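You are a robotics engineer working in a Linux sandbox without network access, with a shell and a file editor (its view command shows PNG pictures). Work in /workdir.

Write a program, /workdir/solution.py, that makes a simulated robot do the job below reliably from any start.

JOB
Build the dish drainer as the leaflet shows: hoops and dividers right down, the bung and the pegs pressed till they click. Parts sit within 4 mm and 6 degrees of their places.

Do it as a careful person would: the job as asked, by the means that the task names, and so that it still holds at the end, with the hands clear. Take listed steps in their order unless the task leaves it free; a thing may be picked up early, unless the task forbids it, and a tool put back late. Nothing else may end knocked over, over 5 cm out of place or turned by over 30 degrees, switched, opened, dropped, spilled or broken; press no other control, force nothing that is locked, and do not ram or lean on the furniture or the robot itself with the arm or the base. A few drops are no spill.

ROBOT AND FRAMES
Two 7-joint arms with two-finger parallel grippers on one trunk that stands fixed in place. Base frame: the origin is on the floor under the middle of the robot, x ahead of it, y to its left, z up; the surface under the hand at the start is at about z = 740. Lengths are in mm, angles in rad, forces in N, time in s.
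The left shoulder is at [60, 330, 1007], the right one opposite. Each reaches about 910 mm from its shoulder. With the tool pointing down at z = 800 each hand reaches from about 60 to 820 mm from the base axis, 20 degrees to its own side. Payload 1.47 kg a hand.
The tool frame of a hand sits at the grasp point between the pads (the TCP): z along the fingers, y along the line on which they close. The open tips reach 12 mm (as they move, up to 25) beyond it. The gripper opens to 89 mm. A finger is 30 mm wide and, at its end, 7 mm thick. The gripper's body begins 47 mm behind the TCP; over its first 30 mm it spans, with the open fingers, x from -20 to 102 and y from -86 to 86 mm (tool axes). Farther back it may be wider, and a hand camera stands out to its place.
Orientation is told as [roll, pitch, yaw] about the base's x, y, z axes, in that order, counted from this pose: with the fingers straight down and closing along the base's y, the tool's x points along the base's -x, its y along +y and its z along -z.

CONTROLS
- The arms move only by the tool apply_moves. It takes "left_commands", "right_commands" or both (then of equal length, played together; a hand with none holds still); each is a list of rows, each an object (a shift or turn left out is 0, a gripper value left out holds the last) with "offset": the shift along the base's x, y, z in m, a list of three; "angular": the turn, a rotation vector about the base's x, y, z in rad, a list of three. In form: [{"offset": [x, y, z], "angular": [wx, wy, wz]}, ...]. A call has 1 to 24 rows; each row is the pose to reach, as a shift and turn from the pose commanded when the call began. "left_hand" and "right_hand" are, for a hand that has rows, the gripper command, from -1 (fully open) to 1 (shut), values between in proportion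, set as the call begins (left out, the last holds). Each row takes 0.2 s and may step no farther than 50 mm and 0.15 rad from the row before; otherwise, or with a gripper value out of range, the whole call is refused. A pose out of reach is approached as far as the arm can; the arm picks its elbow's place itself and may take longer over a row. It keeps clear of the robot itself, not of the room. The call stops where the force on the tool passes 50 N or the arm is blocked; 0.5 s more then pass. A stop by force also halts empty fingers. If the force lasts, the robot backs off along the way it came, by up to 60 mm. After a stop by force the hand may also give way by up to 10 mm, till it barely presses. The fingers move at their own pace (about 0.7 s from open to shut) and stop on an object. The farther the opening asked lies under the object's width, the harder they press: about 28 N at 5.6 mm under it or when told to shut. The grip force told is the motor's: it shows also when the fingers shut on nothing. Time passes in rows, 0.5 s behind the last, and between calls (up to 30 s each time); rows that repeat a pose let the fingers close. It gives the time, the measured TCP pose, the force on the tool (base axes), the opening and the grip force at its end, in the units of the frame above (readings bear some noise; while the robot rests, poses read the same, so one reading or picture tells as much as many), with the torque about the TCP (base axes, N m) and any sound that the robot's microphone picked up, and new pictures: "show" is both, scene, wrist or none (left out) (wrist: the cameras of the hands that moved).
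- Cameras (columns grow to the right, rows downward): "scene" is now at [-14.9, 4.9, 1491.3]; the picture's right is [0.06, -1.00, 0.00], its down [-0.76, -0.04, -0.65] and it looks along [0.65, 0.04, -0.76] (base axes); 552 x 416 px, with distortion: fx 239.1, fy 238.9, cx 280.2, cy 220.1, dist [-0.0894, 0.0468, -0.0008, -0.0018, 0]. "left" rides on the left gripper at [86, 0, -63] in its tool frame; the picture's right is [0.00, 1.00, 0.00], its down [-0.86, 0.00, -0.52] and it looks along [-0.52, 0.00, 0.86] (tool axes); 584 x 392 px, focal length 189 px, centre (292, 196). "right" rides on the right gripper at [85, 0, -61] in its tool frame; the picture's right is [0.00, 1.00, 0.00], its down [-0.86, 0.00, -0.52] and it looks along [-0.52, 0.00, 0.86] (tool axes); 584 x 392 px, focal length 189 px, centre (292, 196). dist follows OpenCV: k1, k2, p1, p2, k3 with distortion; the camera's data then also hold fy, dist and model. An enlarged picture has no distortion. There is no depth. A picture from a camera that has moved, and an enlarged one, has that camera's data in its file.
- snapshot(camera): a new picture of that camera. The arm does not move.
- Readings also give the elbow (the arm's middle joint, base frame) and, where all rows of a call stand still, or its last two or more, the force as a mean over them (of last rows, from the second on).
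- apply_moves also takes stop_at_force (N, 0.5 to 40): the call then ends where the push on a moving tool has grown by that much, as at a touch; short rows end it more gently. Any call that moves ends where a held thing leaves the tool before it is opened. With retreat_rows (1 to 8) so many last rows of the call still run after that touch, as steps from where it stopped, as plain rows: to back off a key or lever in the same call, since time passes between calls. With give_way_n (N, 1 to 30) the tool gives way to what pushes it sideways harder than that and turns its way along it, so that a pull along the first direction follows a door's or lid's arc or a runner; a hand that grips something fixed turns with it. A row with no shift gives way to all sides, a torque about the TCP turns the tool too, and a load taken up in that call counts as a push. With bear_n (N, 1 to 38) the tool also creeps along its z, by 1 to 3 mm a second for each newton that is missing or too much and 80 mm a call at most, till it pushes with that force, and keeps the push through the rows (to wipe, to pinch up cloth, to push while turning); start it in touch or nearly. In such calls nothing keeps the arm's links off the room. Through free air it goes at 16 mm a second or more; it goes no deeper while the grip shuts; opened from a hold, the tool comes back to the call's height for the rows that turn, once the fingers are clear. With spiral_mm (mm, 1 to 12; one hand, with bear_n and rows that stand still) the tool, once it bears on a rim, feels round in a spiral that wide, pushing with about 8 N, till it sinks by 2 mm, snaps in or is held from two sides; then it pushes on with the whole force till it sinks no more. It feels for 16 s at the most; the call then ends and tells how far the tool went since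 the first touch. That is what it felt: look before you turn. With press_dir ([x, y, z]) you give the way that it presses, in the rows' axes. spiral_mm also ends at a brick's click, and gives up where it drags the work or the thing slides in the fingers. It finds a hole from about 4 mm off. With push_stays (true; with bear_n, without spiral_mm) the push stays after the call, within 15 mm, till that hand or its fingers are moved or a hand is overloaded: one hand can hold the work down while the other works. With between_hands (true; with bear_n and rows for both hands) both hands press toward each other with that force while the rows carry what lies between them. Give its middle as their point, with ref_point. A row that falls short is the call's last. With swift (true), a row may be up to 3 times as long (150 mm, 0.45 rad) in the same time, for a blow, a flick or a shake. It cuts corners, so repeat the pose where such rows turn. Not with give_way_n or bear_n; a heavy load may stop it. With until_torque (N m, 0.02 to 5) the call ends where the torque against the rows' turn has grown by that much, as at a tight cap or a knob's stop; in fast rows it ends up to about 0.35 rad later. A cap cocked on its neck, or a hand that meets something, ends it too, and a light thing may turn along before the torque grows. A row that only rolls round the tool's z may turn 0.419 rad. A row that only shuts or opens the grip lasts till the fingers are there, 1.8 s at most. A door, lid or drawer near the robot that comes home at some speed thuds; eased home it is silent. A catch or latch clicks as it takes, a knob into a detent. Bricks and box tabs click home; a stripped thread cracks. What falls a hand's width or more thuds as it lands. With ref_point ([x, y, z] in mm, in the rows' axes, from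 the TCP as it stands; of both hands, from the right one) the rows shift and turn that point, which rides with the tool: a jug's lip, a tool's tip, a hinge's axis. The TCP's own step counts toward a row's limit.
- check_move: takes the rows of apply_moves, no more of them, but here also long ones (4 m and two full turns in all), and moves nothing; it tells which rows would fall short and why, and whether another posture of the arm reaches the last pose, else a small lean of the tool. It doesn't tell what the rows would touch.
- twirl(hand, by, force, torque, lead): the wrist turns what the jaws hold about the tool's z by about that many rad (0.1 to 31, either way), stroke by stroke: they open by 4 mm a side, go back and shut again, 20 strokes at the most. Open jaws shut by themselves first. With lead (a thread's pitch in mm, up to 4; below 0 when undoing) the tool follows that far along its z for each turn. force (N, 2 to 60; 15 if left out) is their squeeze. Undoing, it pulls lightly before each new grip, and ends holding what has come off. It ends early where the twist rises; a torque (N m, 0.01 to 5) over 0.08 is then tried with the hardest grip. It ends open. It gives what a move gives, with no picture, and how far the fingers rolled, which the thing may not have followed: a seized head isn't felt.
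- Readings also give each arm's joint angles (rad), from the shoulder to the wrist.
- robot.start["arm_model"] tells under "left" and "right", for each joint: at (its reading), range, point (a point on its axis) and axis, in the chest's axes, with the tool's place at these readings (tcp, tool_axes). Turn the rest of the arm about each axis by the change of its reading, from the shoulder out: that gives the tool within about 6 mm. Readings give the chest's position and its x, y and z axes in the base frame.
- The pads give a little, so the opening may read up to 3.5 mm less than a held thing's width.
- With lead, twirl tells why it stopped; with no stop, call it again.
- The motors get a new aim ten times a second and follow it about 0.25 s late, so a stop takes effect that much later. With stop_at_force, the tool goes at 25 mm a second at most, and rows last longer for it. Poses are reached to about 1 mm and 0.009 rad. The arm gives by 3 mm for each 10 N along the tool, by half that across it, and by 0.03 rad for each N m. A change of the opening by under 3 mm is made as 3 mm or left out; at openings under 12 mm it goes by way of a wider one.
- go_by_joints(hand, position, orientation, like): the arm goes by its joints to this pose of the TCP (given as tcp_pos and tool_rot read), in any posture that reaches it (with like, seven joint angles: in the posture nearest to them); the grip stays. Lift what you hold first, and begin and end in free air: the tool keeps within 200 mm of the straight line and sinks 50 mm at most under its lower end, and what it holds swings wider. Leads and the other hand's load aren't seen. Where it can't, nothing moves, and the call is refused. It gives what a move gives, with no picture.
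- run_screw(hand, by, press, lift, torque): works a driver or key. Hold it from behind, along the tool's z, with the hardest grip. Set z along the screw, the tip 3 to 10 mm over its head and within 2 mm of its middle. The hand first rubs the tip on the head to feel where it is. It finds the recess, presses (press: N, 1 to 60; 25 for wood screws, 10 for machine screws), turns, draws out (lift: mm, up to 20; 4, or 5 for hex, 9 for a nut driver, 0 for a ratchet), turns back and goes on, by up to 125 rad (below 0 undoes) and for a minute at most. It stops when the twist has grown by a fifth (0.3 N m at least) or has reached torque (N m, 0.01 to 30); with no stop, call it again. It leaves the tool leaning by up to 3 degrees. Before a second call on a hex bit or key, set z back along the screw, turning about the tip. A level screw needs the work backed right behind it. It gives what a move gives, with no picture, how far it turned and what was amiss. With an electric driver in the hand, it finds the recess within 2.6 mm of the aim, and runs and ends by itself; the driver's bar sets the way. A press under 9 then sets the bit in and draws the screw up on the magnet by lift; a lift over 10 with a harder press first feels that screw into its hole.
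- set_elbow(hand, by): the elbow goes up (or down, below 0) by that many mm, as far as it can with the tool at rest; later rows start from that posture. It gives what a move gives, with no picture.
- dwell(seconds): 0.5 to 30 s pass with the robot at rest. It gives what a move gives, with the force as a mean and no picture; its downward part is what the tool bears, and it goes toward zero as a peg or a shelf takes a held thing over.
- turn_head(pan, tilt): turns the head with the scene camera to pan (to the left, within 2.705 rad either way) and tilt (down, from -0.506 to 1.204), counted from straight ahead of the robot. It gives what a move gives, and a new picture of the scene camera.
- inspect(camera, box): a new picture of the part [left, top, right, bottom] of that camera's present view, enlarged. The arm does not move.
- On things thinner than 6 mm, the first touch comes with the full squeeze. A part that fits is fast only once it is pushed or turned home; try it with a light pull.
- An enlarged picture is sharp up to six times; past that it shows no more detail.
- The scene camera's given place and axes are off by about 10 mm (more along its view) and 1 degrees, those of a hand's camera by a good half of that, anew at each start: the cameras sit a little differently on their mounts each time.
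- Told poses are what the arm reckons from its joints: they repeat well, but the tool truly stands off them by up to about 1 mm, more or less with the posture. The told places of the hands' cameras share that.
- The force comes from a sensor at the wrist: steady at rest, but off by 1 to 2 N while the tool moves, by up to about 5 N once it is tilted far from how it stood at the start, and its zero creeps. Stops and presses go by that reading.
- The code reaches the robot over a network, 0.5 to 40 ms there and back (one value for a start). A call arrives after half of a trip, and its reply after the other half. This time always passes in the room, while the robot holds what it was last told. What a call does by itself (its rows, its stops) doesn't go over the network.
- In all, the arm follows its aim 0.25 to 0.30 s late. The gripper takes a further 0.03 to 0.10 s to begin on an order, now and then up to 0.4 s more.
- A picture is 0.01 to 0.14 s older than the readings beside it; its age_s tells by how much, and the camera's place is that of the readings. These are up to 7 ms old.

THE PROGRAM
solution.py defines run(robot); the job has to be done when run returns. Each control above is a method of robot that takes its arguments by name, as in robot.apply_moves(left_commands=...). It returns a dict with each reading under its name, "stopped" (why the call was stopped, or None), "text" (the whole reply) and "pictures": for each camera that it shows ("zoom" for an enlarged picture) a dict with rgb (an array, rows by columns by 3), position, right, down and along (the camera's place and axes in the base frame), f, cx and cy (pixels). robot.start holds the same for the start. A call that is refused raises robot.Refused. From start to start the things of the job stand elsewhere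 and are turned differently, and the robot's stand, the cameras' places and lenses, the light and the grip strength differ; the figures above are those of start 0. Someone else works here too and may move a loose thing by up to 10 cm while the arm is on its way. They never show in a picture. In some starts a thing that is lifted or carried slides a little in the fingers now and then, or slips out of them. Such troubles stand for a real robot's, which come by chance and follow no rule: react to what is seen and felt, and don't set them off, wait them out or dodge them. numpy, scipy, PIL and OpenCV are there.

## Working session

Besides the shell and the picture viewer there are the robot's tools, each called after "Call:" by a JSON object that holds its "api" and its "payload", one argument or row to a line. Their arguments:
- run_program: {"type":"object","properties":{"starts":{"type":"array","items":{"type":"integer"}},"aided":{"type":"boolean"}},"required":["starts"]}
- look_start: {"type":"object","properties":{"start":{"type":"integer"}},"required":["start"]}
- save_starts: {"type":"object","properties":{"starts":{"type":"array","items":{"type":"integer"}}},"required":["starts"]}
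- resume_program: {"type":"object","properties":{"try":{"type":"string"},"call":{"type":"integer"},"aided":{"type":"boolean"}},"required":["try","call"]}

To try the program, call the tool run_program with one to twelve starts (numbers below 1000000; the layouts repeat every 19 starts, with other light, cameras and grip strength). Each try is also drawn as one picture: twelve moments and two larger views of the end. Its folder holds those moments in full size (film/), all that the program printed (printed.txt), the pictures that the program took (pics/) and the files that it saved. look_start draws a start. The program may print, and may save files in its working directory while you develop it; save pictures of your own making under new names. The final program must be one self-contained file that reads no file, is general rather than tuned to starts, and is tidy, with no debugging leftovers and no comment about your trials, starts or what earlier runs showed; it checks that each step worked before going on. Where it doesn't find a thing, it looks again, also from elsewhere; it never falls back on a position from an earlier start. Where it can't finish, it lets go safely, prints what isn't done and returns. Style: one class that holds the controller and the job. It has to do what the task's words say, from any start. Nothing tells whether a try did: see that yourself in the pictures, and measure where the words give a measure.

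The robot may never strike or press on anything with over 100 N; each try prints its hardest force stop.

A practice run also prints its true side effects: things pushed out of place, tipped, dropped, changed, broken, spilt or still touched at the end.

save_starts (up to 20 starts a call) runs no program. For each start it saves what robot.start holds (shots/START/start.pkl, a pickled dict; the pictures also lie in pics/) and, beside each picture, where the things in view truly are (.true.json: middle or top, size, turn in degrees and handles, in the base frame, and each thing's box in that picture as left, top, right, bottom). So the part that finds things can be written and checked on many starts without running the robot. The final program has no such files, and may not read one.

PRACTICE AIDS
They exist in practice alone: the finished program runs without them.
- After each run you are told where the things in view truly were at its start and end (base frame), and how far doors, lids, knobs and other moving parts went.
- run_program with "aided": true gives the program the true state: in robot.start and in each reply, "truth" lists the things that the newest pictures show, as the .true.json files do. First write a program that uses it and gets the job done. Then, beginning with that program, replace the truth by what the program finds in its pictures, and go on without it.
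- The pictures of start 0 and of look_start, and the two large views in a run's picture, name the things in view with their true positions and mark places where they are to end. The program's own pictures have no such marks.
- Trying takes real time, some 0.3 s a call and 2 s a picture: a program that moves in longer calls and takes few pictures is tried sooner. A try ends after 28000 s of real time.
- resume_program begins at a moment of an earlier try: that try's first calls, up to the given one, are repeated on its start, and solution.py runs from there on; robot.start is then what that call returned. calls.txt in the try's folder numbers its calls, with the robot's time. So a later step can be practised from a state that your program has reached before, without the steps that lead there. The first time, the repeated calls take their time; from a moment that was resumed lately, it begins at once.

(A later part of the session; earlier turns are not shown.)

```bash
cd /workdir/dev && sed -n 400,780p src/c_job.py
```

```text
    def base_freedom(self, play):
        return freedom([self.base] + self.fitted(), self.base.pose, (play, play, 0.2, 0.001, 0.001, play / 120))

    def base_marks(self):
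        """What sits tight on the base and so tells its place."""
        return [self.base] + self.fitted("bung", "peg")

    def search_base(self, view, centres, span, turns):
        """Sets the base, with all that is on it, where the view shows it best."""
        riders = [self.base] + self.fitted()
        group = [thing(each.kind, inverse(self.base.pose) @ each.pose) for each in riders]
        maps = {each.kind: colour_map(view, each.kind, []) for each in group}
        attitude = shift(-self.base.pose[:3, 3]) @ self.base.pose
        attitudes = [turn(Z * angle) @ attitude for angle in turns]
        found = [result for centre in centres for result in search(view, maps, group, attitudes, centre, span, 3.0)[:1]]
        if not found:
            return False
        pose = max(found, key=lambda result: result[0])[1]
        for rider, each in zip(riders, group):
            rider.pose = pose @ each.pose
        return True

    def base_in_place(self, view, reach=5.0, least=40):
        """Corrects the base's pose by a little; false, and no change, unless enough edges bear it out."""
        riders = [self.base] + self.fitted()
        poses = [each.pose for each in riders]
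        sightings = fit([view], self.base_marks(), [self.base_freedom(3.0)], self.things(), reach)
        if sum(map(agreeing, sightings)) >= 0.55 * max(sum(seen.shown for seen in sightings), least):
            return True
        for rider, pose in zip(riders, poses):
            rider.pose = pose
        return False

    def find_base(self, view):
        if self.base is None:
            self.base = thing("base", shift(WORK_MIDDLE[:2], TABLE_LEVEL + BOARD_HEIGHT + BASE_HEIGHT))
        elif self.base_in_place(view):
            return
        last = self.base.pose[:3, 3].copy()
        if self.fitted():
            centres = [last + (x, y, 0) for x, y in product((-60, 60), repeat=2)]
            found = self.search_base(view, centres, 66, np.radians(np.arange(-45, 46, 3)))
        else:
            found = self.search_base(view, [last], 260, np.radians(np.arange(0, 360, 3)))
        if not (found and self.base_in_place(view, 8.0)):
            raise RuntimeError("the base is not to be seen")

    def calibrate(self):
        """Finds how the cameras truly sit, from views of the base's holes and studs."""
        sightings, freedoms = [], []
        for camera in ("left", "right", "scene"):
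            views = []
            for view in self.calibration_views(camera):
                reckoned = self.base.pose
                self.search_base(view, [reckoned[:3, 3]], 48, np.radians([-4, -2, 0, 2, 4]))
                loosely = freedom([self.base], self.base.pose, (10, 10, 10, 0.01, 0.01, 0.05))
                seen = fit([view], [self.base], [loosely], [])[0]
                self.trace("calib", [seen])  # DEV
                if support([seen], self.base) > 0.6:
                    sightings.append(seen)
                    views.append(view)
                self.base.pose = reckoned
            if len(views) < (3 if camera in SIDE else 1):
                raise RuntimeError(f"the {camera} camera doesn't see the base well")
            sigma = (6, 6, 6, 0.012, 0.012, 0.012) if camera in SIDE else (10, 10, 15, 0.02, 0.02, 0.02)
            freedoms.append(freedom(views, None, sigma))
        plays = [freedom([seen.view], None, (0.5, 0.5, 0.5, 0.002, 0.002, 0.002)) for seen in sightings]
        all_free = freedoms + plays + [freedom([self.base], self.base.pose, (30, 30, 3, 0.001, 0.001, 0.05))]
        for slack in (30.0, 3.0, 1.0):
            adjust(sightings, all_free, slack)
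        print("plays", [round(float(norm(free.moved[:3])), 1) for free in plays])  # DEV
        if max(norm(free.moved[:3]) for free in plays) > 3.0:
            raise RuntimeError("the views of the base don't agree")
        for free in freedoms:
            camera = free.members[0].camera
            self.mounts[camera] = self.mounts[camera] @ shift(free.moved[:3]) @ turn(free.moved[3:])
        self.calibrated = True

    def calibration_views(self, camera):
        if camera not in SIDE:
            return [self.look(camera, self.base_points(), 25.0)]
        middle = self.base.pose[:3, 3]
        middle = middle - 40 * unit((middle - shoulder(camera)) * (1, 1, 0))
        views = [self.look_from(camera, middle + 145 * Z, heading, tilt, self.base_points())
                 for heading, tilt in ((-1.7, 0), (0, 0), (1.7, 0), (0, 0.5))]
        self.park(camera)
        return views

    # ------------------------------------------------------------ the loose parts

    def find_parts(self, view, kind):
        """Adds the parts of a kind that stand upright on the board to the loose ones."""
        form = SHAPES[kind]
        maps = {kind: colour_map(view, kind, self.things())}
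        level = self.board_level() + form.middle[2]
        solid = cv2.erode(maps[kind], np.ones((2, 2))) > 0.75
        spots = onto_level(view, np.argwhere(solid)[::3, ::-1] + 0.5, level)
        offsets = spots - self.base.pose[:3, 3]
        spots = spots[(abs(offsets[:, 0]) < 290) & (abs(offsets[:, 1]) < 570)]
        size = 0.08 * norm(WORK_MIDDLE - view.pose[:3, 3])
        cells, counts = np.unique(np.floor(spots[:, :2] / size), axis=0, return_counts=True)
        cells = cells[np.argsort(-counts)[:min(24, (counts > 8).sum())]]
        attitudes = [np.eye(4)] if form.round else [turn(Z * angle) for angle in np.radians(np.arange(0, 180, 7.5))]
        group = [thing(kind, shift(-form.middle))]
        results = [result for cell in cells
                   for result in search(view, maps, group, attitudes, np.r_[(cell + 0.5) * size, level], size / 2 + 25)]
        tried = []
        for _, pose in sorted(results, key=lambda result: -result[0]):
            if not self.missing(kind) or len(tried) > 14:
                break
            near = tried + [middle_of(part) for part in self.things() if part.kind == kind]
            if any(norm(pose[:3, 3] - spot) < 14 for spot in near):
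                continue
            tried.append(pose[:3, 3])
            part = thing(kind, pose @ group[0].pose)
            sightings = fit([view], [part], [resting_freedom(part)], self.things() + stand_under(part))
            print("  cand", kind, round(_, 2), middle_of(part).round(1), round(support(sightings, part), 2))  # DEV
            if support(sightings, part) > 0.65:
                self.loose.append(part)

    def note_fixtures(self):
        """The stands under the hoops and dividers, the board, and the leaflet behind it."""
        if self.missing("hoop"):
            raise RuntimeError("not all hoops are to be seen")

        def along(points):
            x, y, _ = points[points[:, 1].argmax()] - points[points[:, 1].argmin()]
            return turn(Z * np.arctan2(-x, y))

        feet = np.array([part.pose[:3, 3] for part in self.loose if part.kind == "hoop"])
        in_line = [part.pose[:3, 3] + 170 * along(feet)[:3, 0] for part in self.loose if part.kind == "peg"]
        board = shift(feet.mean(0)) @ along(np.vstack([feet, *in_line])) @ shift(-70, -291, -BOARD_HEIGHT)
        self.ground = [thing("board", board), thing("table", board)]
        self.fixtures = [stand for part in self.loose for stand in stand_under(part)]
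        self.fixtures.append(thing("leaflet", board @ shift(185 * X) @ turn(Y * 0.37)))

    def still_there(self, view, part):
        twin = thing(part.kind, part.pose, part.stray)
        sightings = fit([view], [twin], [resting_freedom(twin)], without(self.things(), part), 5.0)
        return support(sightings, twin) > 0.55 and norm(middle_of(twin) - middle_of(part)) < 8

    def traces_of(self, view, kind):
        """Places over the table where the view shows a kind's colour and no known thing accounts for it."""
        spots = patches(view, colour_map(view, kind, self.things()), self.board_level() + 20)
        table = self.ground[1]
        local = apply(inverse(table.pose), spots)[:, :2]
        return list(spots[((local > table.shape.boxes[0, 0, :2]) & (local < table.shape.boxes[0, 1, :2])).all(1)])

    def make_out(self, hand, kind, spot):
        """Looks at a spot from four sides, and returns the part that lies there in whatever way, or None."""
        around = spot + corners(box(65, 65, (-20, 40)))
        place = np.r_[spot[:2], self.board_level() + 165]
        views = [self.look_from(hand, place, heading, 0.0, around) for heading in (0.0, -1.9, 1.9)]
        self.park(hand)
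        views.append(self.look("scene", around))
        form = SHAPES[kind]
        poses = likely_poses(views, [colour_map(view, kind, self.things()) for view in views], form, spot)
        poses += [pose @ shift(form.middle) @ turn(X * np.pi) @ shift(-form.middle) for pose in poses]
        part = thing(kind, poses[0], stray=True)
        freedoms = [freedom([part], None, (10, 10, 10, 0.3, 0.3, 0.3)),
                    freedom(views[-1:], None, (2, 2, 2, 1e-4, 1e-4, 1e-4))]
        sightings = best_fit(views, [part], freedoms, self.things(), [pose @ inverse(poses[0]) for pose in poses])
        self.trace("stray", sightings, expected=spot)  # DEV
        return part if support(sightings, part) > 0.55 else None

    def locate(self, overview, kind):
        """Searches for a missing part: where its colour shows, where it was last, and then all over the table."""
        self.trace("locate")  # DEV
        last = self.last_seen.get(kind, WORK_MIDDLE)
        sweep = [apply(self.ground[0].pose, np.array([x, y, 30.0])) for x in (-170, 70) for y in range(-440, 441, 220)]
        spots = sorted(self.traces_of(overview, kind), key=lambda spot: norm(spot - last))[:3] + [last]
        visited, tried = [], []
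        for spot in spots + sorted(sweep, key=lambda spot: norm(spot - last)):
            spot = np.r_[spot[:2], self.board_level() + 20]
            if any(norm(spot - other) < 60 for other in visited):
                continue
            visited.append(spot)
            hand = min(SIDE, key=lambda hand: norm(spot - shoulder(hand)))
            self.fingers(hand, 89)
            view = self.look_from(hand, spot + 145 * Z, 0.0, 0.0, spot + corners(box(130, 130, 1)))
            traces = [each for each in self.traces_of(view, kind) if all(norm(each - other) > 40 for other in tried)]
            tried += traces[:1]
            part = self.make_out(hand, kind, traces[0]) if traces else None
            if part:
                self.loose.append(part)
                return True
        return False

    def survey(self):
        """Finds the base and the loose parts, with the arms out of the way."""
        self.park(*SIDE)
        view = self.overview()
        self.find_base(view)
        if self.fixtures:
            for part in [part for part in self.loose if not self.still_there(view, part)]:
                self.forget(part)
        else:
            self.loose = []
            for kind in ("peg", "divider", "hoop"):
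                self.find_parts(view, kind)
            self.note_fixtures()
            for kind in ("caddy", "bung"):
                self.find_parts(view, kind)
        for kind in HANDLING:
            while self.missing(kind) and not self.held:
                if not self.locate(view, kind):
                    break

    # ------------------------------------------------------------ planning

    def shunned(self, poses):
        """An extra cost for tool poses like those of grasps that have failed."""
        return np.array([sum(50 * (norm((pose - failed)[:3, 3]) < 10 and norm(turn_between(failed, pose)) < 0.25)
                             for failed in self.failed_grasps) for pose in poses])

    def setting_costs(self, hand, part, target, tilt):
        """The tool's poses for setting a part at the target each way round, and their costs."""
        way = HANDLING[part.kind]
        poses = [target @ each @ grasp_pose(part.kind, tilt) for each in like_turns(part.kind)]
        points = bulk_of(without(self.things(), part))
        return poses, end_costs(hand, poses, way.hover, way.width + 11, points, target[2, 3]) + 40 * abs(tilt)

    def plan_direct(self, part, target):
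        """The easiest hand and grasp to take an upright part and set it at the target; None if there is none."""
        way, best = HANDLING[part.kind], None
        points = bulk_of(without(self.things(), part))
        gap = way.width + (34 if part.kind == "caddy" else 20)
        for tilt, hand in product(TILTS, SIDE):
            cost = 0.004 * norm(part.pose[:3, 3] - shoulder(hand))
            if part.pose[2, 2] < 0.85 or best and cost + 40 * abs(tilt) > best.cost:
                continue
            grasps = [each @ grasp_pose(part.kind, tilt) for each in like_turns(part.kind)]
            picks = [part.pose @ grasp for grasp in grasps]
            taking = end_costs(hand, picks, way.lift, way.width + 20, points, foot_level(part) + 1.5)
            taking += self.shunned(picks) + [0 if slant(pose) < STEEPEST + 0.15 else np.inf for pose in picks]
            if np.isinf(taking).all():
                continue
            sets, setting = self.setting_costs(hand, part, target, tilt)
            wrist = [joint_angles(hand, poses)[0][:, 6] for poses in (picks, sets)]
            costs = cost + taking[:, None] + setting + abs(wrist[0][:, None] - wrist[1])
            if costs.min() < (best.cost if best else np.inf):
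                best = Item(cost=costs.min(), hand=hand, part=part, pinch=way.pinch, gap=gap, overlap=5.0, up=Z,
                            lift=way.lift, grasp=grasps[costs.min(1).argmin()], then=None)
                best.tilt = tilt  # DEV
        return best

    def takings(self, part):
        """All ways in which a hand can pick up a part that lies anyhow, the best first."""
        near = [each for each in self.things() if norm(middle_of(each) - middle_of(part)) < 420]
        around, found = without(near, part) + self.ground, []
        for hold in PINCHES[part.kind]:
            gap = min(hold.width + 13, 89)
            fingers = np.r_[skin(gripper_boxes(gap)[:4], 5.0), skin(gripper_boxes(hold.width)[:2], 5.0)]
            body = skin(gripper_boxes(gap)[4:], 10.0)
            for attitude in approaches(part, hold):
                for overlap in (12.0, 7.0, 4.5, 2.0):
                    pose = shift(1.5 * Z) @ part.pose @ grasp_at(hold, attitude, overlap)
                    if room_among(around, apply(pose, fingers)) > 0.5:
                        break
                else:
                    continue
                for grasp in (grasp_at(hold, attitude, overlap) @ turn(Z * angle) for angle in (0, np.pi)):
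                    pose = part.pose @ grasp
                    room = min([room_among(around, apply(shift(Z * rise) @ pose, points))
                                for rise, points in ((0, body), (15, fingers), (25, body), (35, fingers), (50, body))]
                               + [clearance(grasp, gripper_boxes(gap)[6:], part.shape.skin)])
                    cost = 40 * slant(pose) + 60 / overlap + 60 / max(room, 0.1) + self.shunned([pose])[0]
                    found += [Item(cost=cost + reach_costs(hand, [pose], 45)[0], hand=hand, part=part, pinch=hold,
                                   gap=gap, overlap=overlap, up=part.pose[2, :3], lift=45, grasp=grasp)
                              for hand in SIDE if room > 1.5]
        return sorted((each for each in found if np.isfinite(each.cost)), key=lambda each: each.cost)

    def meeting_pose(self, taking, grasp, setting):
        """The part's pose in the air at which the one hand can hand it to the other; None if there is none."""
        middle = shift(self.free_spot(taking.part) + 150 * Z)
        poses = middle @ ATTITUDES @ shift(-taking.part.shape.middle)
        sides = [(taking.hand, taking.grasp, shift(Z * taking.lift) @ taking.part.pose @ taking.grasp),
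                 (OTHER[taking.hand], grasp, shift(Z * 100) @ setting)]
        merits = np.zeros(len(poses))
        for hand, local, _ in sides:
            pointing = (poses @ local)[:, :3, 2]
            inward = -SIDE[hand] * pointing[:, 1]
            fit_for_it = (inward > 0.42) & (pointing[:, 2] < -0.1)
            poses, merits = poses[fit_for_it], (merits + np.minimum(inward, 0.65) - pointing[:, 2] / 2)[fit_for_it]
        for hand, local, _ in sides:
            ease = np.minimum(*(joint_angles(hand, poses @ local @ shift(-Z * back))[1] for back in (0, 140)))
            poses, merits = poses[ease > 0.1], (merits + np.minimum(ease, 0.5))[ease > 0.1]
        points = bulk_of(without(self.things(), taking.part))
        for pose in poses[np.argsort(-merits)[:10]]:
            if all(clearance(pose @ local, gripper_boxes(60), points) > 20
                   and joint_angles(hand, glide(hand, pose @ local, end))[1].min() > -0.05
                   for hand, local, end in sides):
                return pose
        return None

    def plan_handover(self, part, target, takings):
        """One hand picks the part up, and the other takes it over by its top; None if that can't be done."""
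        way, options = HANDLING[part.kind], []
        turns = like_turns(part.kind)[::3 if part.shape.round else 1]
        for hand in SIDE:
            settings = [(tilt, *self.setting_costs(OTHER[hand], part, target, tilt)) for tilt in TILTS]
            for taking in [each for each in takings if each.hand == hand][:40]:
                giver = apply(taking.grasp, skin(gripper_boxes(taking.gap), 10.0))
                for (tilt, sets, costs), each in product(settings, turns):
                    if np.isfinite(costs.min()):
                        grasp = each @ grasp_pose(part.kind, tilt)
                        room = min(clearance(grasp @ shift(-Z * back), gripper_boxes(way.width + 18), giver)
                                   for back in (0, 25))
                        if room > 6:
                            options.append((taking.cost + costs.min() + 200 / room, taking, grasp, sets[costs.argmin()]))
        for cost, taking, grasp, setting in sorted(options, key=lambda option: option[0])[:300]:
            meeting = self.meeting_pose(taking, grasp, setting)
            if meeting is not None:
                return Item(**dict(vars(taking), cost=cost, then=lambda: self.hand_over(meeting, grasp)))
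        return None

    def resting_pose(self, hand, part, grasp, gap):
        """The most useful pose in which a part held so can be laid on the bare table, and its cost."""
        solid = np.concatenate(part.shape.solids)
        points, spot = bulk_of(without(self.things(), part)), self.free_spot(part)
        ups = [min((apply(each, rest) for each in like_turns(part.kind)), key=lambda up: up @ grasp[:3, 2])
               for rest in RESTS[part.kind]]
        for rank, up in enumerate(ups + [-grasp[:3, 2]]):
            attitude = turn(swing(up, Z)) @ shift(-part.shape.middle)
            place = shift(spot - Z * apply(attitude, solid)[:, 2].min())
            poses = [place @ turn(Z * angle) @ attitude for angle in np.arange(24) * np.pi / 12]
            if slant(poses[0] @ grasp) < STEEPEST + 0.1:
                floor = spot[2] - 4 if rank < len(ups) else -np.inf
                costs = end_costs(hand, [pose @ grasp for pose in poses], 45, gap, points, floor)
                costs += [norm(turn_between(part.pose, pose)) for pose in poses]
                if np.isfinite(costs.min()):
                    return poses[costs.argmin()], costs.min() + 200 * rank
        return None, np.inf

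    def plan_move(self, takings):
        """A hand picks the part up and lays it where, and as, it is easier to get at."""
        plans = [Item(**dict(vars(taking), then=self.lay_down)) for taking in takings[:150]]
        for plan in plans:
            plan.cost += self.resting_pose(plan.hand, plan.part, plan.grasp, plan.gap)[1]
        return min((plan for plan in plans if np.isfinite(plan.cost)), key=lambda plan: plan.cost, default=None)

    def ranked_seats(self, kind):
        """The open seats, those farthest from the loose parts first."""
        places = [part.pose[1, 3] for part in self.loose if part.kind == kind]
        store = shoulder("left" if np.mean(places) > self.base.pose[1, 3] else "right")
        return sorted(self.open_seats(kind), key=lambda seat: -norm(self.seat_pose(seat)[:3, 3] - store))

    def choose(self, kind):
        """The next seat and the plan that most easily fills it. Stray parts come first, as they may be in the way."""
        parts = [part for part in self.loose if part.kind == kind]
        if not parts:
            raise RuntimeError(f"no loose {kind} is to be seen")
        seats_left = [(seat, self.seat_pose(seat)) for seat in self.ranked_seats(kind)]
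        for group in [[part] for part in parts if part.stray] + [[part for part in parts if not part.stray]]:
            for seat, target in seats_left:
                plans = [plan for plan in (self.plan_direct(part, target) for part in group) if plan]
                if plans:
                    return seat, min(plans, key=lambda plan: plan.cost + 0.04 * norm((plan.part.pose - target)[:3, 3]))
            for part in group:
                takings = self.takings(part)
                for seat, target in seats_left:
                    plan = self.plan_handover(part, target, takings)
                    if plan:
                        return seat, plan
                plan = self.plan_move(takings)
                if plan:
                    return None, plan
        raise RuntimeError(f"no hand can get at a {kind}")

    def setting_pose(self, seat):
        """The easiest way round for the held part in its seat."""
        hand, part, way = self.held.hand, self.held.part, HANDLING[self.held.part.kind]
        targets = [self.seat_pose(seat) @ each for each in like_turns(part.kind)]
        poses = [target @ inverse(self.held.in_hand) for target in targets]
        points, floor = bulk_of(self.things()), targets[0][2, 3]
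        costs = end_costs(hand, poses, way.hover, way.width + 11, points, floor, strict=False)
        costs += abs(joint_angles(hand, poses)[0][:, 6] - joint_angles(hand, self.tool(hand))[0][0, 6])
        if np.isinf(costs).all():
            self.held.seat = None
            raise RuntimeError(f"the {part.kind} can't be set as it is held")
```

```bash
cd /workdir/dev && sed -n 780,1120p src/c_job.py; cat x_drop.py; cat ed.py
```

```text
            raise RuntimeError(f"the {part.kind} can't be set as it is held")
        return targets[costs.argmin()]

    # ------------------------------------------------------------ taking a part and letting it go

    def two_views(self, hand, near, wide, margin=15.0):
        """Views by the hand's camera and the scene camera, and the play between the two."""
        views = [self.look(hand, near, margin), self.look("scene", wide, margin)]
        play = 0.7 + 0.01 * max(0.0, norm(near.mean(0) - self.base.pose[:3, 3]) - 150)
        return views, freedom(views[1:], None, (play, play, play, 1e-4, 1e-4, 1e-4))

    def grip(self, hand, part, hold):
        """Closes the fingers on a part. Returns how it is held, or None if they missed it."""
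        self.fingers(hand, 0)
        self.trace("grip", hand=hand)  # DEV
        if abs(self.gap(hand) + 1 - hold.width) > 2.4:
            return None
        in_hand = squared_up(hold, inverse(self.tool(hand)) @ part.pose)
        return Item(hand=hand, part=part, pinch=hold, in_hand=in_hand, seat=None, tries=0)

    def pick(self, plan):
        hand, part = plan.hand, plan.part

        def over(height):
            return part.pose @ shift(plan.up * height) @ plan.grasp

        self.fingers(hand, plan.gap)
        self.approach(hand, over(plan.lift))
        views, play = self.two_views(hand, bulk_of([part]), bulk_of([part]))
        expected = middle_of(part)  # DEV
        sightings = fit(views, [part], [resting_freedom(part), play], self.things())
        self.trace("look", sightings, expected=expected)  # DEV
        if support(sightings, part, views[0]) < 0.5:
            self.forget(part)
            raise RuntimeError(f"the {part.kind} is not where it was")
        self.move(hand, over(plan.lift - 12))
        if plan.overlap >= 5:
            reached = self.feel(hand, over(0), 5.0) < 3
        else:
            # A flat part is taken just over the surface; the fingertips stand out farther as they close.
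            reached = self.feel(hand, over(-5), 4.0) < 4.5 + plan.overlap
            self.move(hand, shift(Z * (finger_reach(plan.pinch.width) - finger_reach(plan.gap))) @ self.tool(hand))
        self.held = self.grip(hand, part, plan.pinch) if reached else None
        self.forget(part)
        rise = part.pose[:3, :3] @ plan.up * plan.lift
        if not self.held or self.feel(hand, shift(rise) @ self.tool(hand), 15.0) > 15:
            self.failed_grasps.append(over(0))
            self.let_go(hand, plan.gap, rise)
            raise RuntimeError(f"the fingers can't take the {part.kind} this way")

    def let_go(self, hand, gap, rise):
        self.held = None
        self.fingers(hand, gap)
        self.move(hand, within_reach(hand, shift(rise) @ self.tool(hand)))

    def lay_down(self):
        """Lays the held part on the bare table."""
        hand, part, gap = self.held.hand, self.held.part, min(self.held.pinch.width + 13, 89)
        grasp = inverse(self.held.in_hand)
        self.park(OTHER[hand])
        pose = self.resting_pose(hand, part, grasp, gap)[0]
        if pose is None:
            raise RuntimeError(f"there is no place to lay the {part.kind} down")
        self.travel(hand, shift(30 * Z) @ pose @ grasp)
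        self.feel(hand, shift(-8 * Z) @ pose @ grasp, 4.0)
        self.trace("laid", hand=hand)  # DEV
        self.let_go(hand, gap, 45 * Z)
        self.forget(part)

    def measure_held(self, views, freedoms, marks, roll):
        """Finds how the held part, which may have slid in the fingers, now lies in them."""
        hand, part = self.held.hand, self.held.part
        pads = self.tool(hand) @ shift(apply(self.held.in_hand, self.held.pinch.point))
        freedoms = [freedom([part], pads, (3, 0.4, 3, roll, 0.03, min(roll, 0.012)))] + freedoms
        slides = [shift(x, 0, z) @ turn(Y * angle) for x, z, angle in product((0, -8, 8), (0, 8), (0, -0.12, 0.12))]
        best_fit(views, [part], freedoms[:1], self.things(), [pads @ slide @ inverse(pads) for slide in slides])
        sightings = fit(views, [part] + marks, freedoms, self.things(), 2.5)
        self.trace("aim", sightings, freedoms=freedoms[1:], miss=inverse(pads) @ part.pose @ inverse(self.held.in_hand) @ inverse(self.tool(hand)) @ pads)  # DEV
        if support(sightings, part) < 0.55:
            raise RuntimeError(f"the {part.kind} is not where it was gripped")
        self.held.in_hand = inverse(self.tool(hand)) @ part.pose

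    def hand_over(self, meeting, grasp):
        """Brings the held part to the meeting pose, where the other hand takes it with that grasp."""
        giver, part, way = self.held, self.held.part, HANDLING[self.held.part.kind]
        hand = OTHER[giver.hand]
        self.travel(giver.hand, meeting @ inverse(giver.in_hand))
        self.fingers(hand, way.width + 18)
        self.swing_over(hand, part.pose @ grasp @ shift(-140 * Z))
        self.move(hand, part.pose @ grasp @ shift(-140 * Z))
        try:
            self.move(hand, part.pose @ grasp @ shift(-50 * Z))
            views, play = self.two_views(hand, bulk_of([part]), bulk_of([part]), 25.0)
            self.measure_held(views, [play], [], 0.08)
            self.move(hand, part.pose @ grasp @ shift(-35 * Z))
            taker = self.feel(hand, part.pose @ grasp, 5.0) < 3 and self.grip(hand, part, way.pinch)
            if not taker:
                raise RuntimeError(f"the {hand} hand can't take the {part.kind} over")
            self.held, hand = taker, giver.hand
        finally:
            holding = giver.pinch if hand == giver.hand else way.pinch
            self.fingers(hand, min(holding.width + 13, 89))
            self.move(hand, self.tool(hand) @ shift(-140 * Z))
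            self.park(hand)

    # ------------------------------------------------------------ setting a part

    def aim(self, seat):
        """Measures the seat and the held part in the same pictures."""
        hand, part, way = self.held.hand, self.held.part, HANDLING[self.held.part.kind]
        spot = apply(self.seat_pose(seat), corners(box(45, 45, (0, 15))) + Z * (way.entry - 15))
        carriers = self.fitted("caddy") if part.kind == "divider" else []
        own = bulk_of([part] + carriers)
        views, play = self.two_views(hand, np.r_[own, spot], np.r_[own, self.base_points()], 22.0)
        freedoms, others = [self.base_freedom(2.0), play], self.things() + [part]
        fit(views, self.base_marks(), freedoms, others, 6.0)
        for caddy in carriers:
            pocket = next(self.seat_pose(each) for each in self.seats if each.part is caddy)
            caddy.pose = nearest_seating(pocket, caddy)
            freedoms.append(freedom([caddy], caddy.pose, (1.5, 1.5, 0.02, 1e-4, 1e-4, 0.02)))
            nudges = [caddy.pose @ shift(y * Y) @ inverse(caddy.pose) for y in (0, -1.2, 1.2)]
            best_fit(views, carriers, freedoms[-1:], others, nudges, 1.5)
        roll = {"hoop": 0.04, "caddy": 1e-4}.get(part.kind, 0.012)
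        self.measure_held(views, freedoms, self.base_marks() + carriers, roll)

    def tool_over(self, seat, height):
        """The tool's pose that holds the part in line with its seat, that high above it."""
        return nearest_seating(self.seat_pose(seat), self.held.part) @ shift(Z * height) @ inverse(self.held.in_hand)

    def height_over(self, seat, part):
        return apply(inverse(self.seat_pose(seat)), part.pose[:3, 3])[2]

    def line_up(self, seat):
        """Brings the part's foot just over the mouth of its seat."""
        hand, part, entry = self.held.hand, self.held.part, HANDLING[self.held.part.kind].entry
        self.move(hand, self.tool_over(seat, entry + 2))
        for _ in range(2):
            miss = (self.seat_pose(seat)[:3, 3] - part.pose[:3, 3]) * (1, 1, 0)
            self.trace("line", miss=shift(miss))  # DEV
            if norm(miss) < 0.7:
                break
            self.command(hand, [{"offset": (miss / 1000).tolist()}])

    def bear(self, hand, force, **options):
        """Presses straight down with a force, giving way to the sides unless told otherwise."""
        self.command(hand, [STILL] * 8, bear_n=force, press_dir=[0.0, 0.0, -1.0], **(options or {"give_way_n": 2.0}))
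        self.trace("press", hand=hand)  # DEV

    def press(self, hand, limit, depth):
        """Pushes straight down ever harder, till a click, a force limit or a depth is reached, and eases off.

        The arm bends under the load. Each step makes up for that, or the part would be pushed askew and jam.
        """
        start, rest, aim = self.tool(hand), self.force(hand), np.zeros(6)
        for step in range(16, -1, -1):
            load = self.force(hand) - rest
            at = np.r_[(self.tool(hand) - start)[:3, 3], turn_between(start, self.tool(hand))]
            done = self.clicked or load[2] > limit or at[2] < -depth or not step
            if done:
                change = at - aim
            elif load[2] < 6:
                change = np.r_[-2.5 * Z, 0 * Z]
            else:
                bend = aim - at + np.r_[load[:2] / 5, np.zeros(4)]
                change = at * (0.5, 0.5, 1, 0, 0, 0) + bend * (1 + min(5 / load[2], 0.6)) - aim
            aim += change
            shares = np.linspace(0, 1, int(norm(change) / 10) + 2)[1:]
            stopped = self.command(hand, [{"offset": (change[:3] * share / 1000).tolist(),
                                           "angular": (change[3:] * share).tolist()} for share in shares])
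            self.trace("press", hand=hand, miss=shift(aim[:3]) @ turn(turn_between(start, self.tool(hand))))  # DEV
            if done or stopped:
                return

    def sink(self, seat):
        """Presses the held part lightly for as long as it sinks."""
        hand, part = self.held.hand, self.held.part
        for _ in range(4):
            before = self.height_over(seat, part)
            self.bear(hand, 11.0)
            height = self.height_over(seat, part)
            if before - height < 0.7 or height < HANDLING[part.kind].engaged and self.force(hand)[2] > 7:
                break
        self.bear(hand, 2.0)

    def insert(self, seat):
        hand, part, way = self.held.hand, self.held.part, HANDLING[self.held.part.kind]
        self.clicked = False
        for attempt in range(3):
            self.aim(seat)
            self.line_up(seat)
            self.feel(hand, shift(-Z * (self.height_over(seat, part) + 2.5)) @ self.tool(hand), 5.0)
            self.trace("down", hand=hand, height=self.height_over(seat, part))  # DEV
            if attempt and self.height_over(seat, part) > way.entry - 4:
                self.bear(hand, 12.0, spiral_mm=3.0)
            if not way.clicks or self.height_over(seat, part) > way.engaged:
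                self.sink(seat)
            height = self.height_over(seat, part)
            self.trace("down", hand=hand, height=height)  # DEV
            if height < way.engaged:
                if way.clicks and not self.clicked:
                    self.press(hand, 36.0, height + 3)
                return
            self.feel(hand, shift(Z * (way.hover - height)) @ self.tool(hand), 15.0)
        raise RuntimeError(f"the {part.kind} doesn't go into its place")

    def stands_in(self, seat, part):
        """Whether a part stands in line in a seat, though maybe not right down."""
        error = inverse(nearest_seating(self.seat_pose(seat), part)) @ part.pose
        askew, deep = (0.07, 4) if part.kind == "caddy" else (0.15, HANDLING[part.kind].entry - 2)
        aside = norm(apply(error, part.shape.middle)[:2])
        return aside < 4.5 and norm(turn_between(np.eye(4), error)) < askew and error[2, 3] < deep

    def stands_proud(self, hand, seat, part):
        """How far the part, now let go, stands over its seat."""
        own = bulk_of([part])
        views, play = self.two_views(hand, own, np.r_[own, self.base_points()])
        part.pose = nearest_seating(self.seat_pose(seat), part)
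        freedoms = [freedom([part], part.pose, (1.5, 1.5, 4, 0.03, 0.03, 0.03)), self.base_freedom(2.0), play]
        nudges = [part.pose @ way @ inverse(part.pose) for way in mishaps(part.kind)]
        sightings = best_fit(views, [part] + self.base_marks(), freedoms, self.things(), nudges)
        self.trace("check", sightings, miss=inverse(nearest_seating(self.seat_pose(seat), part)) @ part.pose)  # DEV
        if support(sightings, part) < 0.5:
            raise RuntimeError(f"the {part.kind} is not to be seen in its place")
        if not self.stands_in(seat, part):
            self.loose.append(thing(part.kind, part.pose, stray=True))
            raise RuntimeError(f"the {part.kind} doesn't sit in its place")
        return self.height_over(seat, part)

    def thumb(self, hand, part, proud):
        """Presses on the part's top with the shut fingertips."""
        top, points = apply(part.pose, Z * part.shape.height), bulk_of(self.things())
        poses = [tool_pose(top + 4 * Z, heading, tilt) @ shift(-Z * finger_reach(0))
                 for tilt in TILTS[:6] for heading in np.arange(24) * np.pi / 12]
        costs = end_costs(hand, poses, 20, 0, points, top[2] - 10)
        costs += [40 * slant(pose) + 2 * norm(turn_between(self.tool(hand), pose)) for pose in poses]
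        if np.isinf(costs).all():
            raise RuntimeError(f"the fingertips can't get at the {part.kind}")
        self.fingers(hand, 0)
        self.travel(hand, shift(Z * 20) @ poses[costs.argmin()])
        self.feel(hand, shift(-Z * (10 + proud)) @ poses[costs.argmin()], 5.0)
        self.press(hand, 40.0 if HANDLING[part.kind].clicks else 12.0, proud + 3)
        self.move(hand, shift(Z * 25) @ self.tool(hand))
        self.fingers(hand, 40)

    def finish(self, hand, seat, part):
        """Checks the part that was let go, and presses it again if it isn't home."""
        self.forget(part)
        for attempt in range(4):
            proud = self.stands_proud(hand, seat, part)
            if HANDLING[part.kind].clicks:
                home = self.clicked or attempt and proud < 1.2
            else:
                home = proud < 2.5 or part.kind == "caddy"
            if home:
                seat.part = thing(part.kind, nearest_seating(self.seat_pose(seat), part))
                return
            if attempt < 3:
                self.thumb(hand, part, proud)
        raise RuntimeError(f"the {part.kind} doesn't go right down")

    def settle(self, seat, part):
        """Sees a part home that was found standing in a seat."""
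        plan = self.plan_direct(part, self.seat_pose(seat))
        if not plan:
            raise RuntimeError(f"no hand can get at the {part.kind}")
        self.fingers(plan.hand, plan.gap)
        self.approach(plan.hand, shift(Z * plan.lift) @ part.pose @ plan.grasp)
        self.clicked = False
        self.finish(plan.hand, seat, part)

    def fetch(self, kind):
        """Brings a loose part into a hand, held so that it can be set."""
        seat, plan = self.choose(kind)
        self.trace("plan", plan=plan)  # DEV
        self.pick(plan)
        if plan.then:
            plan.then()
        if not self.held:
            raise RuntimeError(f"the {kind} had to be laid down for a better grip")
        self.held.seat = seat

    def mount(self, kind):
        """Brings one part of a kind from where it lies into its place."""
        if not self.held:
            for seat, part in product(self.open_seats(kind), self.loose):
                if part.kind == kind and self.stands_in(seat, part):
                    return self.settle(seat, part)
            self.fetch(kind)
        hand, part, seat, way = self.held.hand, self.held.part, self.held.seat, HANDLING[kind]
        if not self.base_in_place(self.look("scene", self.base_points()), least=0):
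            raise RuntimeError("the base is not where it was")
        self.travel(hand, self.setting_pose(seat) @ shift(Z * way.hover) @ inverse(self.held.in_hand))
        self.insert(seat)
        self.let_go(hand, way.width + 11, way.lift * Z)
        return self.finish(hand, seat, part)

    def work(self):
        """Looks how things stand and does all that is left."""
        if self.held:
            self.held.tries += 1
            if self.held.tries > 2 or not self.held.seat:
                self.lay_down()
        if not self.calibrated:
            self.park(*SIDE)
            self.find_base(self.overview())
            self.calibrate()
        self.survey()
        self.trace("survey")  # DEV
        for kind in HANDLING:
            while self.open_seats(kind):
                self.mount(kind)
        self.park(*SIDE)

    def withdraw(self):
        """Lays down what is held and takes the hands clear."""
        for step in [self.lay_down] * bool(self.held) + [lambda: self.park(*SIDE)]:
            try:
                step()
            except (RuntimeError, self.robot.Refused) as trouble:
                print(f"While withdrawing: {trouble}.")

    def build(self):
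        for _ in range(SETBACKS):
            try:
                self.work()
                print("The drainer is built.")
                return
            except (RuntimeError, self.robot.Refused) as trouble:
                print(f"Setback: {trouble}.")
        self.withdraw()
        print("Not done:", ", ".join(seat.kind for seat in self.seats if not seat.part) or "taking the hands clear")


def run(robot):
    DrainerJob(robot).build()
DROPS=globals().get('DROPS',{'bung':[0],'hoop':[-1],'caddy':[0],'divider':[-1],'peg':[-1,-1]})
_command=DrainerJob.command
def command(self,hand,rows,**k):
    if not hasattr(self,'drops'):
        self.rng=np.random.default_rng(int(abs(self.robot.start['right_tcp_pos'][0]*1000+self.robot.start['pictures']['scene']['position'][0]*77777)))
        n={'bung':1,'hoop':5,'caddy':1,'divider':2,'peg':4}
        self.drops={kind:set(self.rng.choice(n[kind],len(v),replace=False).tolist()) for kind,v in DROPS.items()}
    h=self.held
    if h and h.seat and h.hand==hand and len(rows)>6 and not k and len(self.fitted(h.part.kind)) in self.drops.get(h.part.kind,()):
        self.drops[h.part.kind].discard(len(self.fitted(h.part.kind)))
        r=int(self.rng.integers(1,min(len(rows)-3,13))); start=self.tool(hand)
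        _command(self,hand,rows[:r]); now=self.tool(hand)
        poses=[shift(start[:3,3]+1000*np.array(q['offset']))@turn(q['angular'])@shift(-start[:3,3])@start for q in rows[r:r+2]]
        rr=[{"offset":((p[:3,3]-now[:3,3])/1000).tolist(),"angular":turn_between(now,p).tolist()} for p in poses]
        self.robot.apply_moves(**{f'{hand}_commands':rr,f'{hand}_hand':float(np.clip(1-2*(h.pinch.width+self.rng.uniform(5,12))/89,-1,1))})
        print(f'DROP {h.part.kind} call {self.robot.n} row {r}/{len(rows)} at {now[:3,3].round()}')
        return _command(self,hand,[STILL]*3,**{f'{hand}_hand':1.0})
    return _command(self,hand,rows,**k)
DrainerJob.command=command
_work=DrainerJob.work
def work(self):
    done=len(self.fitted()); self.stuck=getattr(self,'stuck',0)+1 if done==getattr(self,'done',-1) else 0; self.done=done
    if self.stuck>=6:
        seat=next(s for s in self.seats if not s.part); print('SKIP',seat.kind); self.stuck=0
        if self.held: self.let_go(self.held.hand,89,40*Z)
        self.seats=[s for s in self.seats if s is not seat and not (seat.kind=='caddy' and s.kind=='divider')]
        strays=[p for p in self.loose if p.kind==seat.kind and p.stray]
        self.loose=without(self.loose,*strays); self.fixtures+=strays
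        if seat.kind=='caddy': self.fixtures+=[p for p in self.loose if p.kind=='divider']; self.loose=[p for p in self.loose if p.kind!='divider']
    _work(self)
DrainerJob.work=work
SETBACKS=40
def sub(f,*pairs):
    p='/workdir/dev/src/'+{'a':'a_geometry.py','b':'b_vision.py','c':'c_job.py','t':'../devtail.py'}[f]; s=open(p).read()
    for a,b in zip(pairs[::2],pairs[1::2]):
        assert s.count(a)==1,(s.count(a),a); s=s.replace(a,b)
    open(p,'w').write(s)
def between(f,start,end,new):
    p='/workdir/dev/src/'+{'a':'a_geometry.py','b':'b_vision.py','c':'c_job.py','t':'../devtail.py'}[f]; s=open(p).read()
    assert s.count(start)==1,(s.count(start),start); a=s.index(start); b=s.index(end,a+len(start)); open(p,'w').write(s[:a]+new+s[b:])
```

```bash
cd /workdir/dev && cp -r src src_v022 && cat t_stray.py; echo ------; cat t_strayset.py; echo ------; cat replay.py; echo ------; cat devtail.py; echo -----; cat build.py; ls /tmp/strayset.pkl; ls ../runs/022 ../runs/022/* | head -40
```

```text
exec(open('/workdir/dev/replay.py').read().split("if __name__")[0])
cases=pickle.load(open('/tmp/strayset.pkl','rb'))
for k,c in enumerate(cases):
    if sys.argv[1:] and str(k) not in sys.argv[1:]: continue
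    for v in c.views: v.image=v.image.astype('f4')
    for q in c.things: q.shape=SHAPES[q.kind]
    j=DrainerJob.__new__(DrainerJob); j.things=lambda:c.things; it=iter(c.views); j.look_from=lambda *a:next(it); j.look=lambda *a:next(it); j.park=lambda *a:None; j.board_level=lambda:752.; j.ground=c.ground
    R=[]; j.trace=lambda tag,S,**kw:R.append(S); t0=time.time()
    part=j.make_out('left',c.kind,c.spot); S=R[0]; p=S[0].part
    cv2.imwrite(f'/tmp/v/s{k}.jpg',overlay(S))
    print(k,c.run,c.n,c.kind,'OK ' if part else 'NONE',(middle_of(p)-c.true),'tilt %.0f/%.0f'%(np.degrees(np.arccos(p.pose[2,2])),c.tilt),' '.join(f'{agreeing(s)}/{s.shown}' for s in S),'%.0fs'%(time.time()-t0))
------
# collects the views of every make_out in aided tapes, with the truth
exec(open('/workdir/dev/replay.py').read().split("if __name__")[0])
import re
cases=[]
for d in sorted(glob.glob('/workdir/runs/0[2-9]*_*')):
    run=os.path.basename(d)
    if not os.path.exists(d+'/tape.pkl'): continue
    L=[l for l in open(d+'/trace.txt')]; st=None; seen=set(); j=None
    for l in L:
        w=l.split()
        if len(w)>2 and w[2]=='locate': st=int(w[0])
        if len(w)>3 and w[2]=='stray' and 'TRUE' in l:
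            n=int(w[0]); kind=[k for k in HANDLING if k.startswith(w[3][2:])][0]
            f=lambda key:np.array(re.search(key+r' \[([^\]]*)\]',l).group(1).split(),float)
            spot=f('at')-f(' d'); true=f('TRUE')
            if norm((spot-true)[:2])>130 or (kind,tuple(true//5)) in seen: continue
            seen.add((kind,tuple(true//5)))
            j=job_at(run,st); t=j.robot
            ns=[m for m in range(n,0,-1) if t.log[m][0]=='inspect'][:4][::-1]; views=[]
            for m in ns:
                q=m
                while t.log[q][0]=='inspect': q-=1
                j.reading=t.unpack(t.log[q][2]); views.append(j.view_of(t.log[m][1]['camera'],t.unpack(t.log[m][2])['pictures']['zoom']))
            for v in views: v.image=v.image.astype('f2')
            cases.append(Item(run=run,n=n,kind=kind,views=views,things=j.things(),true=true,tilt=float(l.split()[-1]),spot=spot,ground=j.ground))
pickle.dump(cases,open('/tmp/strayset.pkl','wb')); print(len(cases))
------
import sys,pickle,os,glob
exec(open('/workdir/solution.py').read()); 
class End(BaseException): pass
class Tape:
    Refused=type('Refused',(Exception,),{})
    def __init__(s,run,at=0):
        s.log=pickle.load(open(glob.glob(f'/workdir/runs/{run}*/tape.pkl')[0],'rb')); s.start=s.unpack(s.log[0][2]); s.n=at; s.dir='/tmp/v/r'; s.verbose=1
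        os.makedirs(s.dir,exist_ok=True)
    def unpack(s,r): return dict(r,pictures={k:dict(p,rgb=cv2.imdecode(p['rgb'],1)) for k,p in r['pictures'].items()})
    def __getattr__(s,name):
        def call(**k):
            s.n+=1
            if s.n>=len(s.log) or s.log[s.n][0]!=name or s.log[s.n][1].get('camera')!=k.get('camera'): raise End(f'tape ends/diverges at {s.n}: {name} vs {s.log[s.n][0] if s.n<len(s.log) else None}')
            return s.unpack(s.log[s.n][2])
        return call
def job_at(run,n):
    t=Tape(run,n); job=DrainerJob.__new__(DrainerJob); job.__dict__.update(pickle.load(open(glob.glob(f'/workdir/runs/{run}*/state{n:03d}.pkl')[0],'rb'))); job.robot=t
    for q in job.things(): q.shape=SHAPES[q.kind]; q.stray=getattr(q,'stray',False)
    for k,v in dict(ground=[],last_seen={},failed_grasps=[]).items(): job.__dict__.setdefault(k,v)
    return job
print=_print
if __name__=='__main__':
    try: DrainerJob(Tape(sys.argv[1])).build()
    except End as e: print(e)
------


# ================================================================ development only
import pickle, time, traceback, copy
np.set_printoptions(precision=1, suppress=True, linewidth=200)
RESUME=None; STOP_AFTER=None
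def overlay(sightings):
    ims=[]
    views=[]
    for s in sightings:
        if not among(s.view,views): views.append(s.view)
    for v in views:
        im=np.ascontiguousarray((np.clip(v.image/1.15,0,1)**0.8*255).astype('u1')[...,::-1])
        for s in sightings:
            if s.view is not v: continue
            P,N=outline(v,[apply(s.part.pose,q) for q in s.part.shape.solids],5)
            for u in project(v,P): cv2.circle(im,(int(np.clip(u[0],-9,9999)),int(np.clip(u[1],-9,9999))),0,(255,128,0),-1)
            if len(s.edges):
                e,n=misfit(s)[:2]
                for u,g in zip(s.edges,abs(e)<.3+2.5*n): cv2.circle(im,(int(u[0]),int(u[1])),1,(0,255,0) if g else (0,0,255),-1)
        ims.append(im)
    h=max(i.shape[0] for i in ims)
    return np.hstack([np.pad(i,((0,h-i.shape[0]),(0,0),(0,0))) for i in ims])
class Tap:
    def __init__(s,robot): s.r=robot; s.start=robot.start; s.Refused=robot.Refused; s.log=[('start',{},s.pack(robot.start))]; s.n=0; s.dir="."; s.verbose=0; s.truth=[]
    def pack(s,r):
        r=dict(r); r['pictures']={k:dict(p,rgb=cv2.imencode('.png',p['rgb'])[1]) for k,p in (r.get('pictures') or {}).items()}; return r
    def __getattr__(s,name):
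        def call(**k):
            r=getattr(s.r,name)(**k); s.n+=1; s.log.append((name,k,s.pack(r)))
            if r.get('truth'): s.truth=r['truth']['things'] if isinstance(r['truth'],dict) else r['truth']
            if name not in('inspect','snapshot'):
                if r.get('heard') and 'snap' not in str(r['heard']): print('  HEARD',s.n,r['heard'])
                if r['stopped'] and 'as much as was asked' not in r['stopped']: print('  STOP',s.n,r['stopped'][:150])
            return r
        return call
LINES=[]
def trace(self,tag,sightings=None,**k):
    n=getattr(self.robot,'n',0); out=[f'{n} t{self.reading["time_s"]:.0f} {tag}']
    if sightings:
        cv2.imwrite(f'{getattr(self.robot,"dir",".")}/v{n:03d}_{tag}.jpg',overlay(sightings))
        out.append(' '.join(f'{s.view.camera[0]}:{s.part.kind[:3]} {agreeing(s)}/{s.shown}' for s in sightings if s.part is sightings[0].part or s.part.kind in('base','caddy')))
    if 'expected' in k: p=sightings[0].part; out.append(f'at {middle_of(p)} d {middle_of(p)-k["expected"]} up {(p.pose[:3,2]*100).round()}'+(f' foot {foot_level(p):.1f}' if p.stray else ''))
    if tag=='stray' or tag=='look' and sightings[0].part.stray:
        p=sightings[0].part; T=[t for t in getattr(self.robot,'truth',[]) if p.kind in t['name'].split()[-1]]
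        if T: t=min(T,key=lambda t:norm(np.array(t['centre'])-middle_of(p))); out.append(f'TRUE {np.array(t["centre"])} tilt {t.get("tilt")}')
    if 'freedoms' in k: out+= [f'{f.moved[:3]}{np.degrees(f.moved[3:])}' if f.frame is not None else f'{f.moved[:3]}' for f in k['freedoms']]
    if 'miss' in k: out.append(f'miss {k["miss"][:3,3]} {np.degrees(turn_between(np.eye(4),k["miss"]))}')
    if 'height' in k: out.append(f'h {k["height"]:.1f}')
    if 'plan' in k:
        p=k['plan']; q=joint_angles(p.hand,[p.part.pose@p.grasp])[0]
        out.append(f'{p.part.kind} {p.hand} tilt {np.degrees(slant(p.part.pose@p.grasp)):.0f} cost {p.cost:.0f} q4 {q[0,3]:.2f} q7 {q[0,6]:.1f}'+(f' {p.then.__name__} pinch {p.pinch.point} w {p.pinch.width} overlap {p.overlap}' if p.then else ''))
    if 'hand' in k:
        h=k['hand']
        out.append(f'p {self.tool(h)[:3,3]} F {self.force(h)} gap {self.gap(h)} g {self.reading[h+"_gripper_force"]} {self.reading.get("heard") or ""}')
    if tag=='survey':
        out.append(f'base {self.base.pose[:3,3]} {np.degrees(np.arctan2(*self.base.pose[1::-1,0])):.1f}')
        out.append(' '.join(f'{p.kind[:3]}{middle_of(p).round().astype(int)}' for p in self.loose if p.kind in('bung','caddy') or p.pose[2,2]<.95)+f' n{len(self.loose)}')
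    if tag in('survey','plan','locate'):
        pickle.dump({k:v for k,v in self.__dict__.items() if k not in('robot',)},open(f'{getattr(self.robot,"dir",".")}/state{n:03d}.pkl','wb'))
    LINES.append(' '.join(out))
    if getattr(self.robot,'verbose',0): print(LINES[-1])
DrainerJob.trace=trace
_print=print
def print(*a):
    t=' '.join(map(str,a)); LINES.append(t)
    if not t.startswith(('  cand','plays')): _print(t)
def run(robot):
    tap=Tap(robot); t0=time.time()
    try:
        if RESUME:
            job=DrainerJob.__new__(DrainerJob); job.__dict__.update(pickle.loads(RESUME[0])); job.robot=tap
            for t in job.things(): t.shape=SHAPES[t.kind]
            job.reading=tap.dwell(seconds=0.5); RESUME[1](job)
        else:
            DrainerJob(tap).build()
    except Exception: print(traceback.format_exc()[-900:])
    print('calls',tap.n,'real',round(time.time()-t0),'cpu',round(time.process_time()))
    pickle.dump(tap.log,open('tape.pkl','wb')); open('trace.txt','w').write('\n'.join(LINES)+'\n')
-----
import sys,re
src=''.join(open('/workdir/dev/src/'+f).read() for f in ('a_geometry.py','b_vision.py','c_job.py'))
open('/workdir/dev/sol.py','w').write(src)
if len(sys.argv)>1 and sys.argv[1]=='final':
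    out=''.join(l for l in src.splitlines(True) if '# DEV' not in l)
else:
    out=src+open('/workdir/dev/devtail.py').read()+''.join(a+'\n' for a in sys.argv[1:])
open('/workdir/solution.py','w').write(out)
/tmp/strayset.pklls: cannot access '../runs/022': No such file or directory
ls: cannot access '../runs/022/*': No such file or directory
```

```bash
cd /workdir/dev && ls ../runs | tail -14; for d in ../runs/022*; do echo == $d; grep -v "^  cand" $d/printed.txt | cut -c1-170 | head -40; done
```

```text
016_start46
017_start0
018_start39
019_start39
020_start43
020_start46
021_start38
021_start39
021_start40
021_start41
022_start47
022_start48
022_start49
022_start50
== ../runs/022_start47
Setback: the bung is not where it was.
  HEARD 67 thud
DROP bung call 67 row 4/22 at [ 672. -314.  903.]
Setback: the bung slipped out of the fingers.
DROP hoop call 215 row 11/15 at [617. 166. 911.]
Setback: the hoop slipped out of the fingers.
Setback: no hand can get at the hoop.
Setback: no hand can get at the hoop.
Setback: no hand can get at the hoop.
Setback: no hand can get at the hoop.
Setback: no hand can get at the hoop.
Setback: no hand can get at the hoop.
SKIP hoop
DROP caddy call 265 row 5/16 at [ 590. -175.  888.]
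Setback: the caddy slipped out of the fingers.
Setback: the caddy doesn't go into its place.
Setback: the caddy doesn't go into its place.
  HEARD 386 thud
DROP divider call 386 row 7/21 at [508. 272. 984.]
Setback: the divider slipped out of the fingers.
Setback: no loose divider is to be seen.
Setback: no loose divider is to be seen.
Setback: no loose divider is to be seen.
Setback: no loose divider is to be seen.
Setback: no loose divider is to be seen.
Setback: no loose divider is to be seen.
Setback: no loose divider is to be seen.
SKIP divider
DROP peg call 936 row 6/16 at [490. -31. 913.]
Setback: the peg slipped out of the fingers.
DROP peg call 1039 row 12/16 at [504.  40. 914.]
Setback: the peg slipped out of the fingers.
The drainer is built.
calls 1109 real 1967 cpu 93
== ../runs/022_start48
DROP bung call 43 row 7/17 at [ 596. -168.  857.]
Setback: the bung slipped out of the fingers.
Setback: the right hand can't take the bung over.
  STOP 131 stopped in row 4 (left hand): the force on the tool passed its limit at 64 N (the readings are from after the stop); the commanded pose is now the mea
Setback: the left hand was stopped: stopped in row 4 (left hand): the force on the tool passed its limit at 64 N (the readings are from after the stop); the commanded pos
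Setback: the bung doesn't go into its place.
DROP hoop call 264 row 3/14 at [666. 298. 910.]
Setback: the hoop slipped out of the fingers.
DROP caddy call 405 row 3/12 at [ 698. -133.  886.]
Setback: the caddy slipped out of the fingers.
  HEARD 479 thud
DROP divider call 479 row 6/23 at [512. 415. 982.]
Setback: the divider slipped out of the fingers.
DROP peg call 580 row 3/16 at [ 500. -140.  912.]
Setback: the peg slipped out of the fingers.
DROP peg call 654 row 1/16 at [ 499. -211.  913.]
Setback: the peg slipped out of the fingers.
Setback: the peg is not where it was.
Setback: the peg is not where it was.
Setback: the peg is not where it was.
Setback: the peg is not where it was.
Setback: the peg is not where it was.
Setback: the peg is not where it was.
SKIP peg
The drainer is built.
calls 831 real 1713 cpu 150
== ../runs/022_start49
  HEARD 43 thud
DROP bung call 43 row 5/22 at [ 627. -204.  918.]
Setback: the bung slipped out of the fingers.
DROP hoop call 150 row 3/14 at [728. 433. 910.]
Setback: the hoop slipped out of the fingers.
DROP caddy call 246 row 10/17 at [692.  21. 887.]
Setback: the caddy slipped out of the fingers.
 if traces else None
           ~~~~~~~~~~~~~^^^^^^^^^^^^^^^^^^^^^^^
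  File "solution.py", line 1171, in make_out
    sightings = best_fit(views, [part], freedoms, self.things(), [pose @ inverse(poses[0]) for pose in poses])
  File "solution.py", line 487, in best_fit
    sightings = fit(views, parts, freedoms, others, reach)
  File "solution.py", line 471, in fit
    sightings = [sight(view, part, parts + without(others, *parts), reach) for view in views for part in parts]
                 ~~~~~^^^^^^^^^^^^^^^^^^^^^^^^^^^^^^^^^^^^^^^^^^^^^^^^^^^^
  File "solution.py", line 383, in sight
    apart = norm(project(view, inner)[:, None] - project(view, points)).min(1) > 7 * pixels_per_mm
                 ~~~~~~~~~~~~~~~~~~~~~~~~~~~~~~^~~~~~~~~~~~~~~~~~~~~~~
numpy._core._exceptions._ArrayMemoryError: Unable to allocate 62.5 GiB for an array with shape (63204, 66401, 2) and data type float64

calls 266 real 539 cpu 39
== ../runs/022_start50
DROP bung call 43 row 11/18 at [653.  -1. 845.]
Setback: the bung slipped out of the fingers.
Setback: the fingers can't take the bung this way.
Setback: the fingers can't take the bung this way.
DROP hoop call 214 row 10/17 at [561.  -7. 926.]
Setback: the hoop slipped out of the fingers.
  HEARD 326 thud
DROP caddy call 326 row 2/24 at [ 609. -488.  899.]
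Setback: the caddy slipped out of the fingers.
Setback: the caddy had to be laid down for a better grip.
DROP divider call 447 row 2/18 at [517. 279. 921.]
Setback: the divider slipped out of the fingers.
DROP peg call 515 row 3/24 at [ 505. -231.  960.]
Setback: the peg slipped out of the fingers.
DROP peg call 605 row 3/18 at [ 506. -348.  936.]
Setback: the peg slipped out of the fingers.
The drainer is built.
calls 683 real 1394 cpu 75
```

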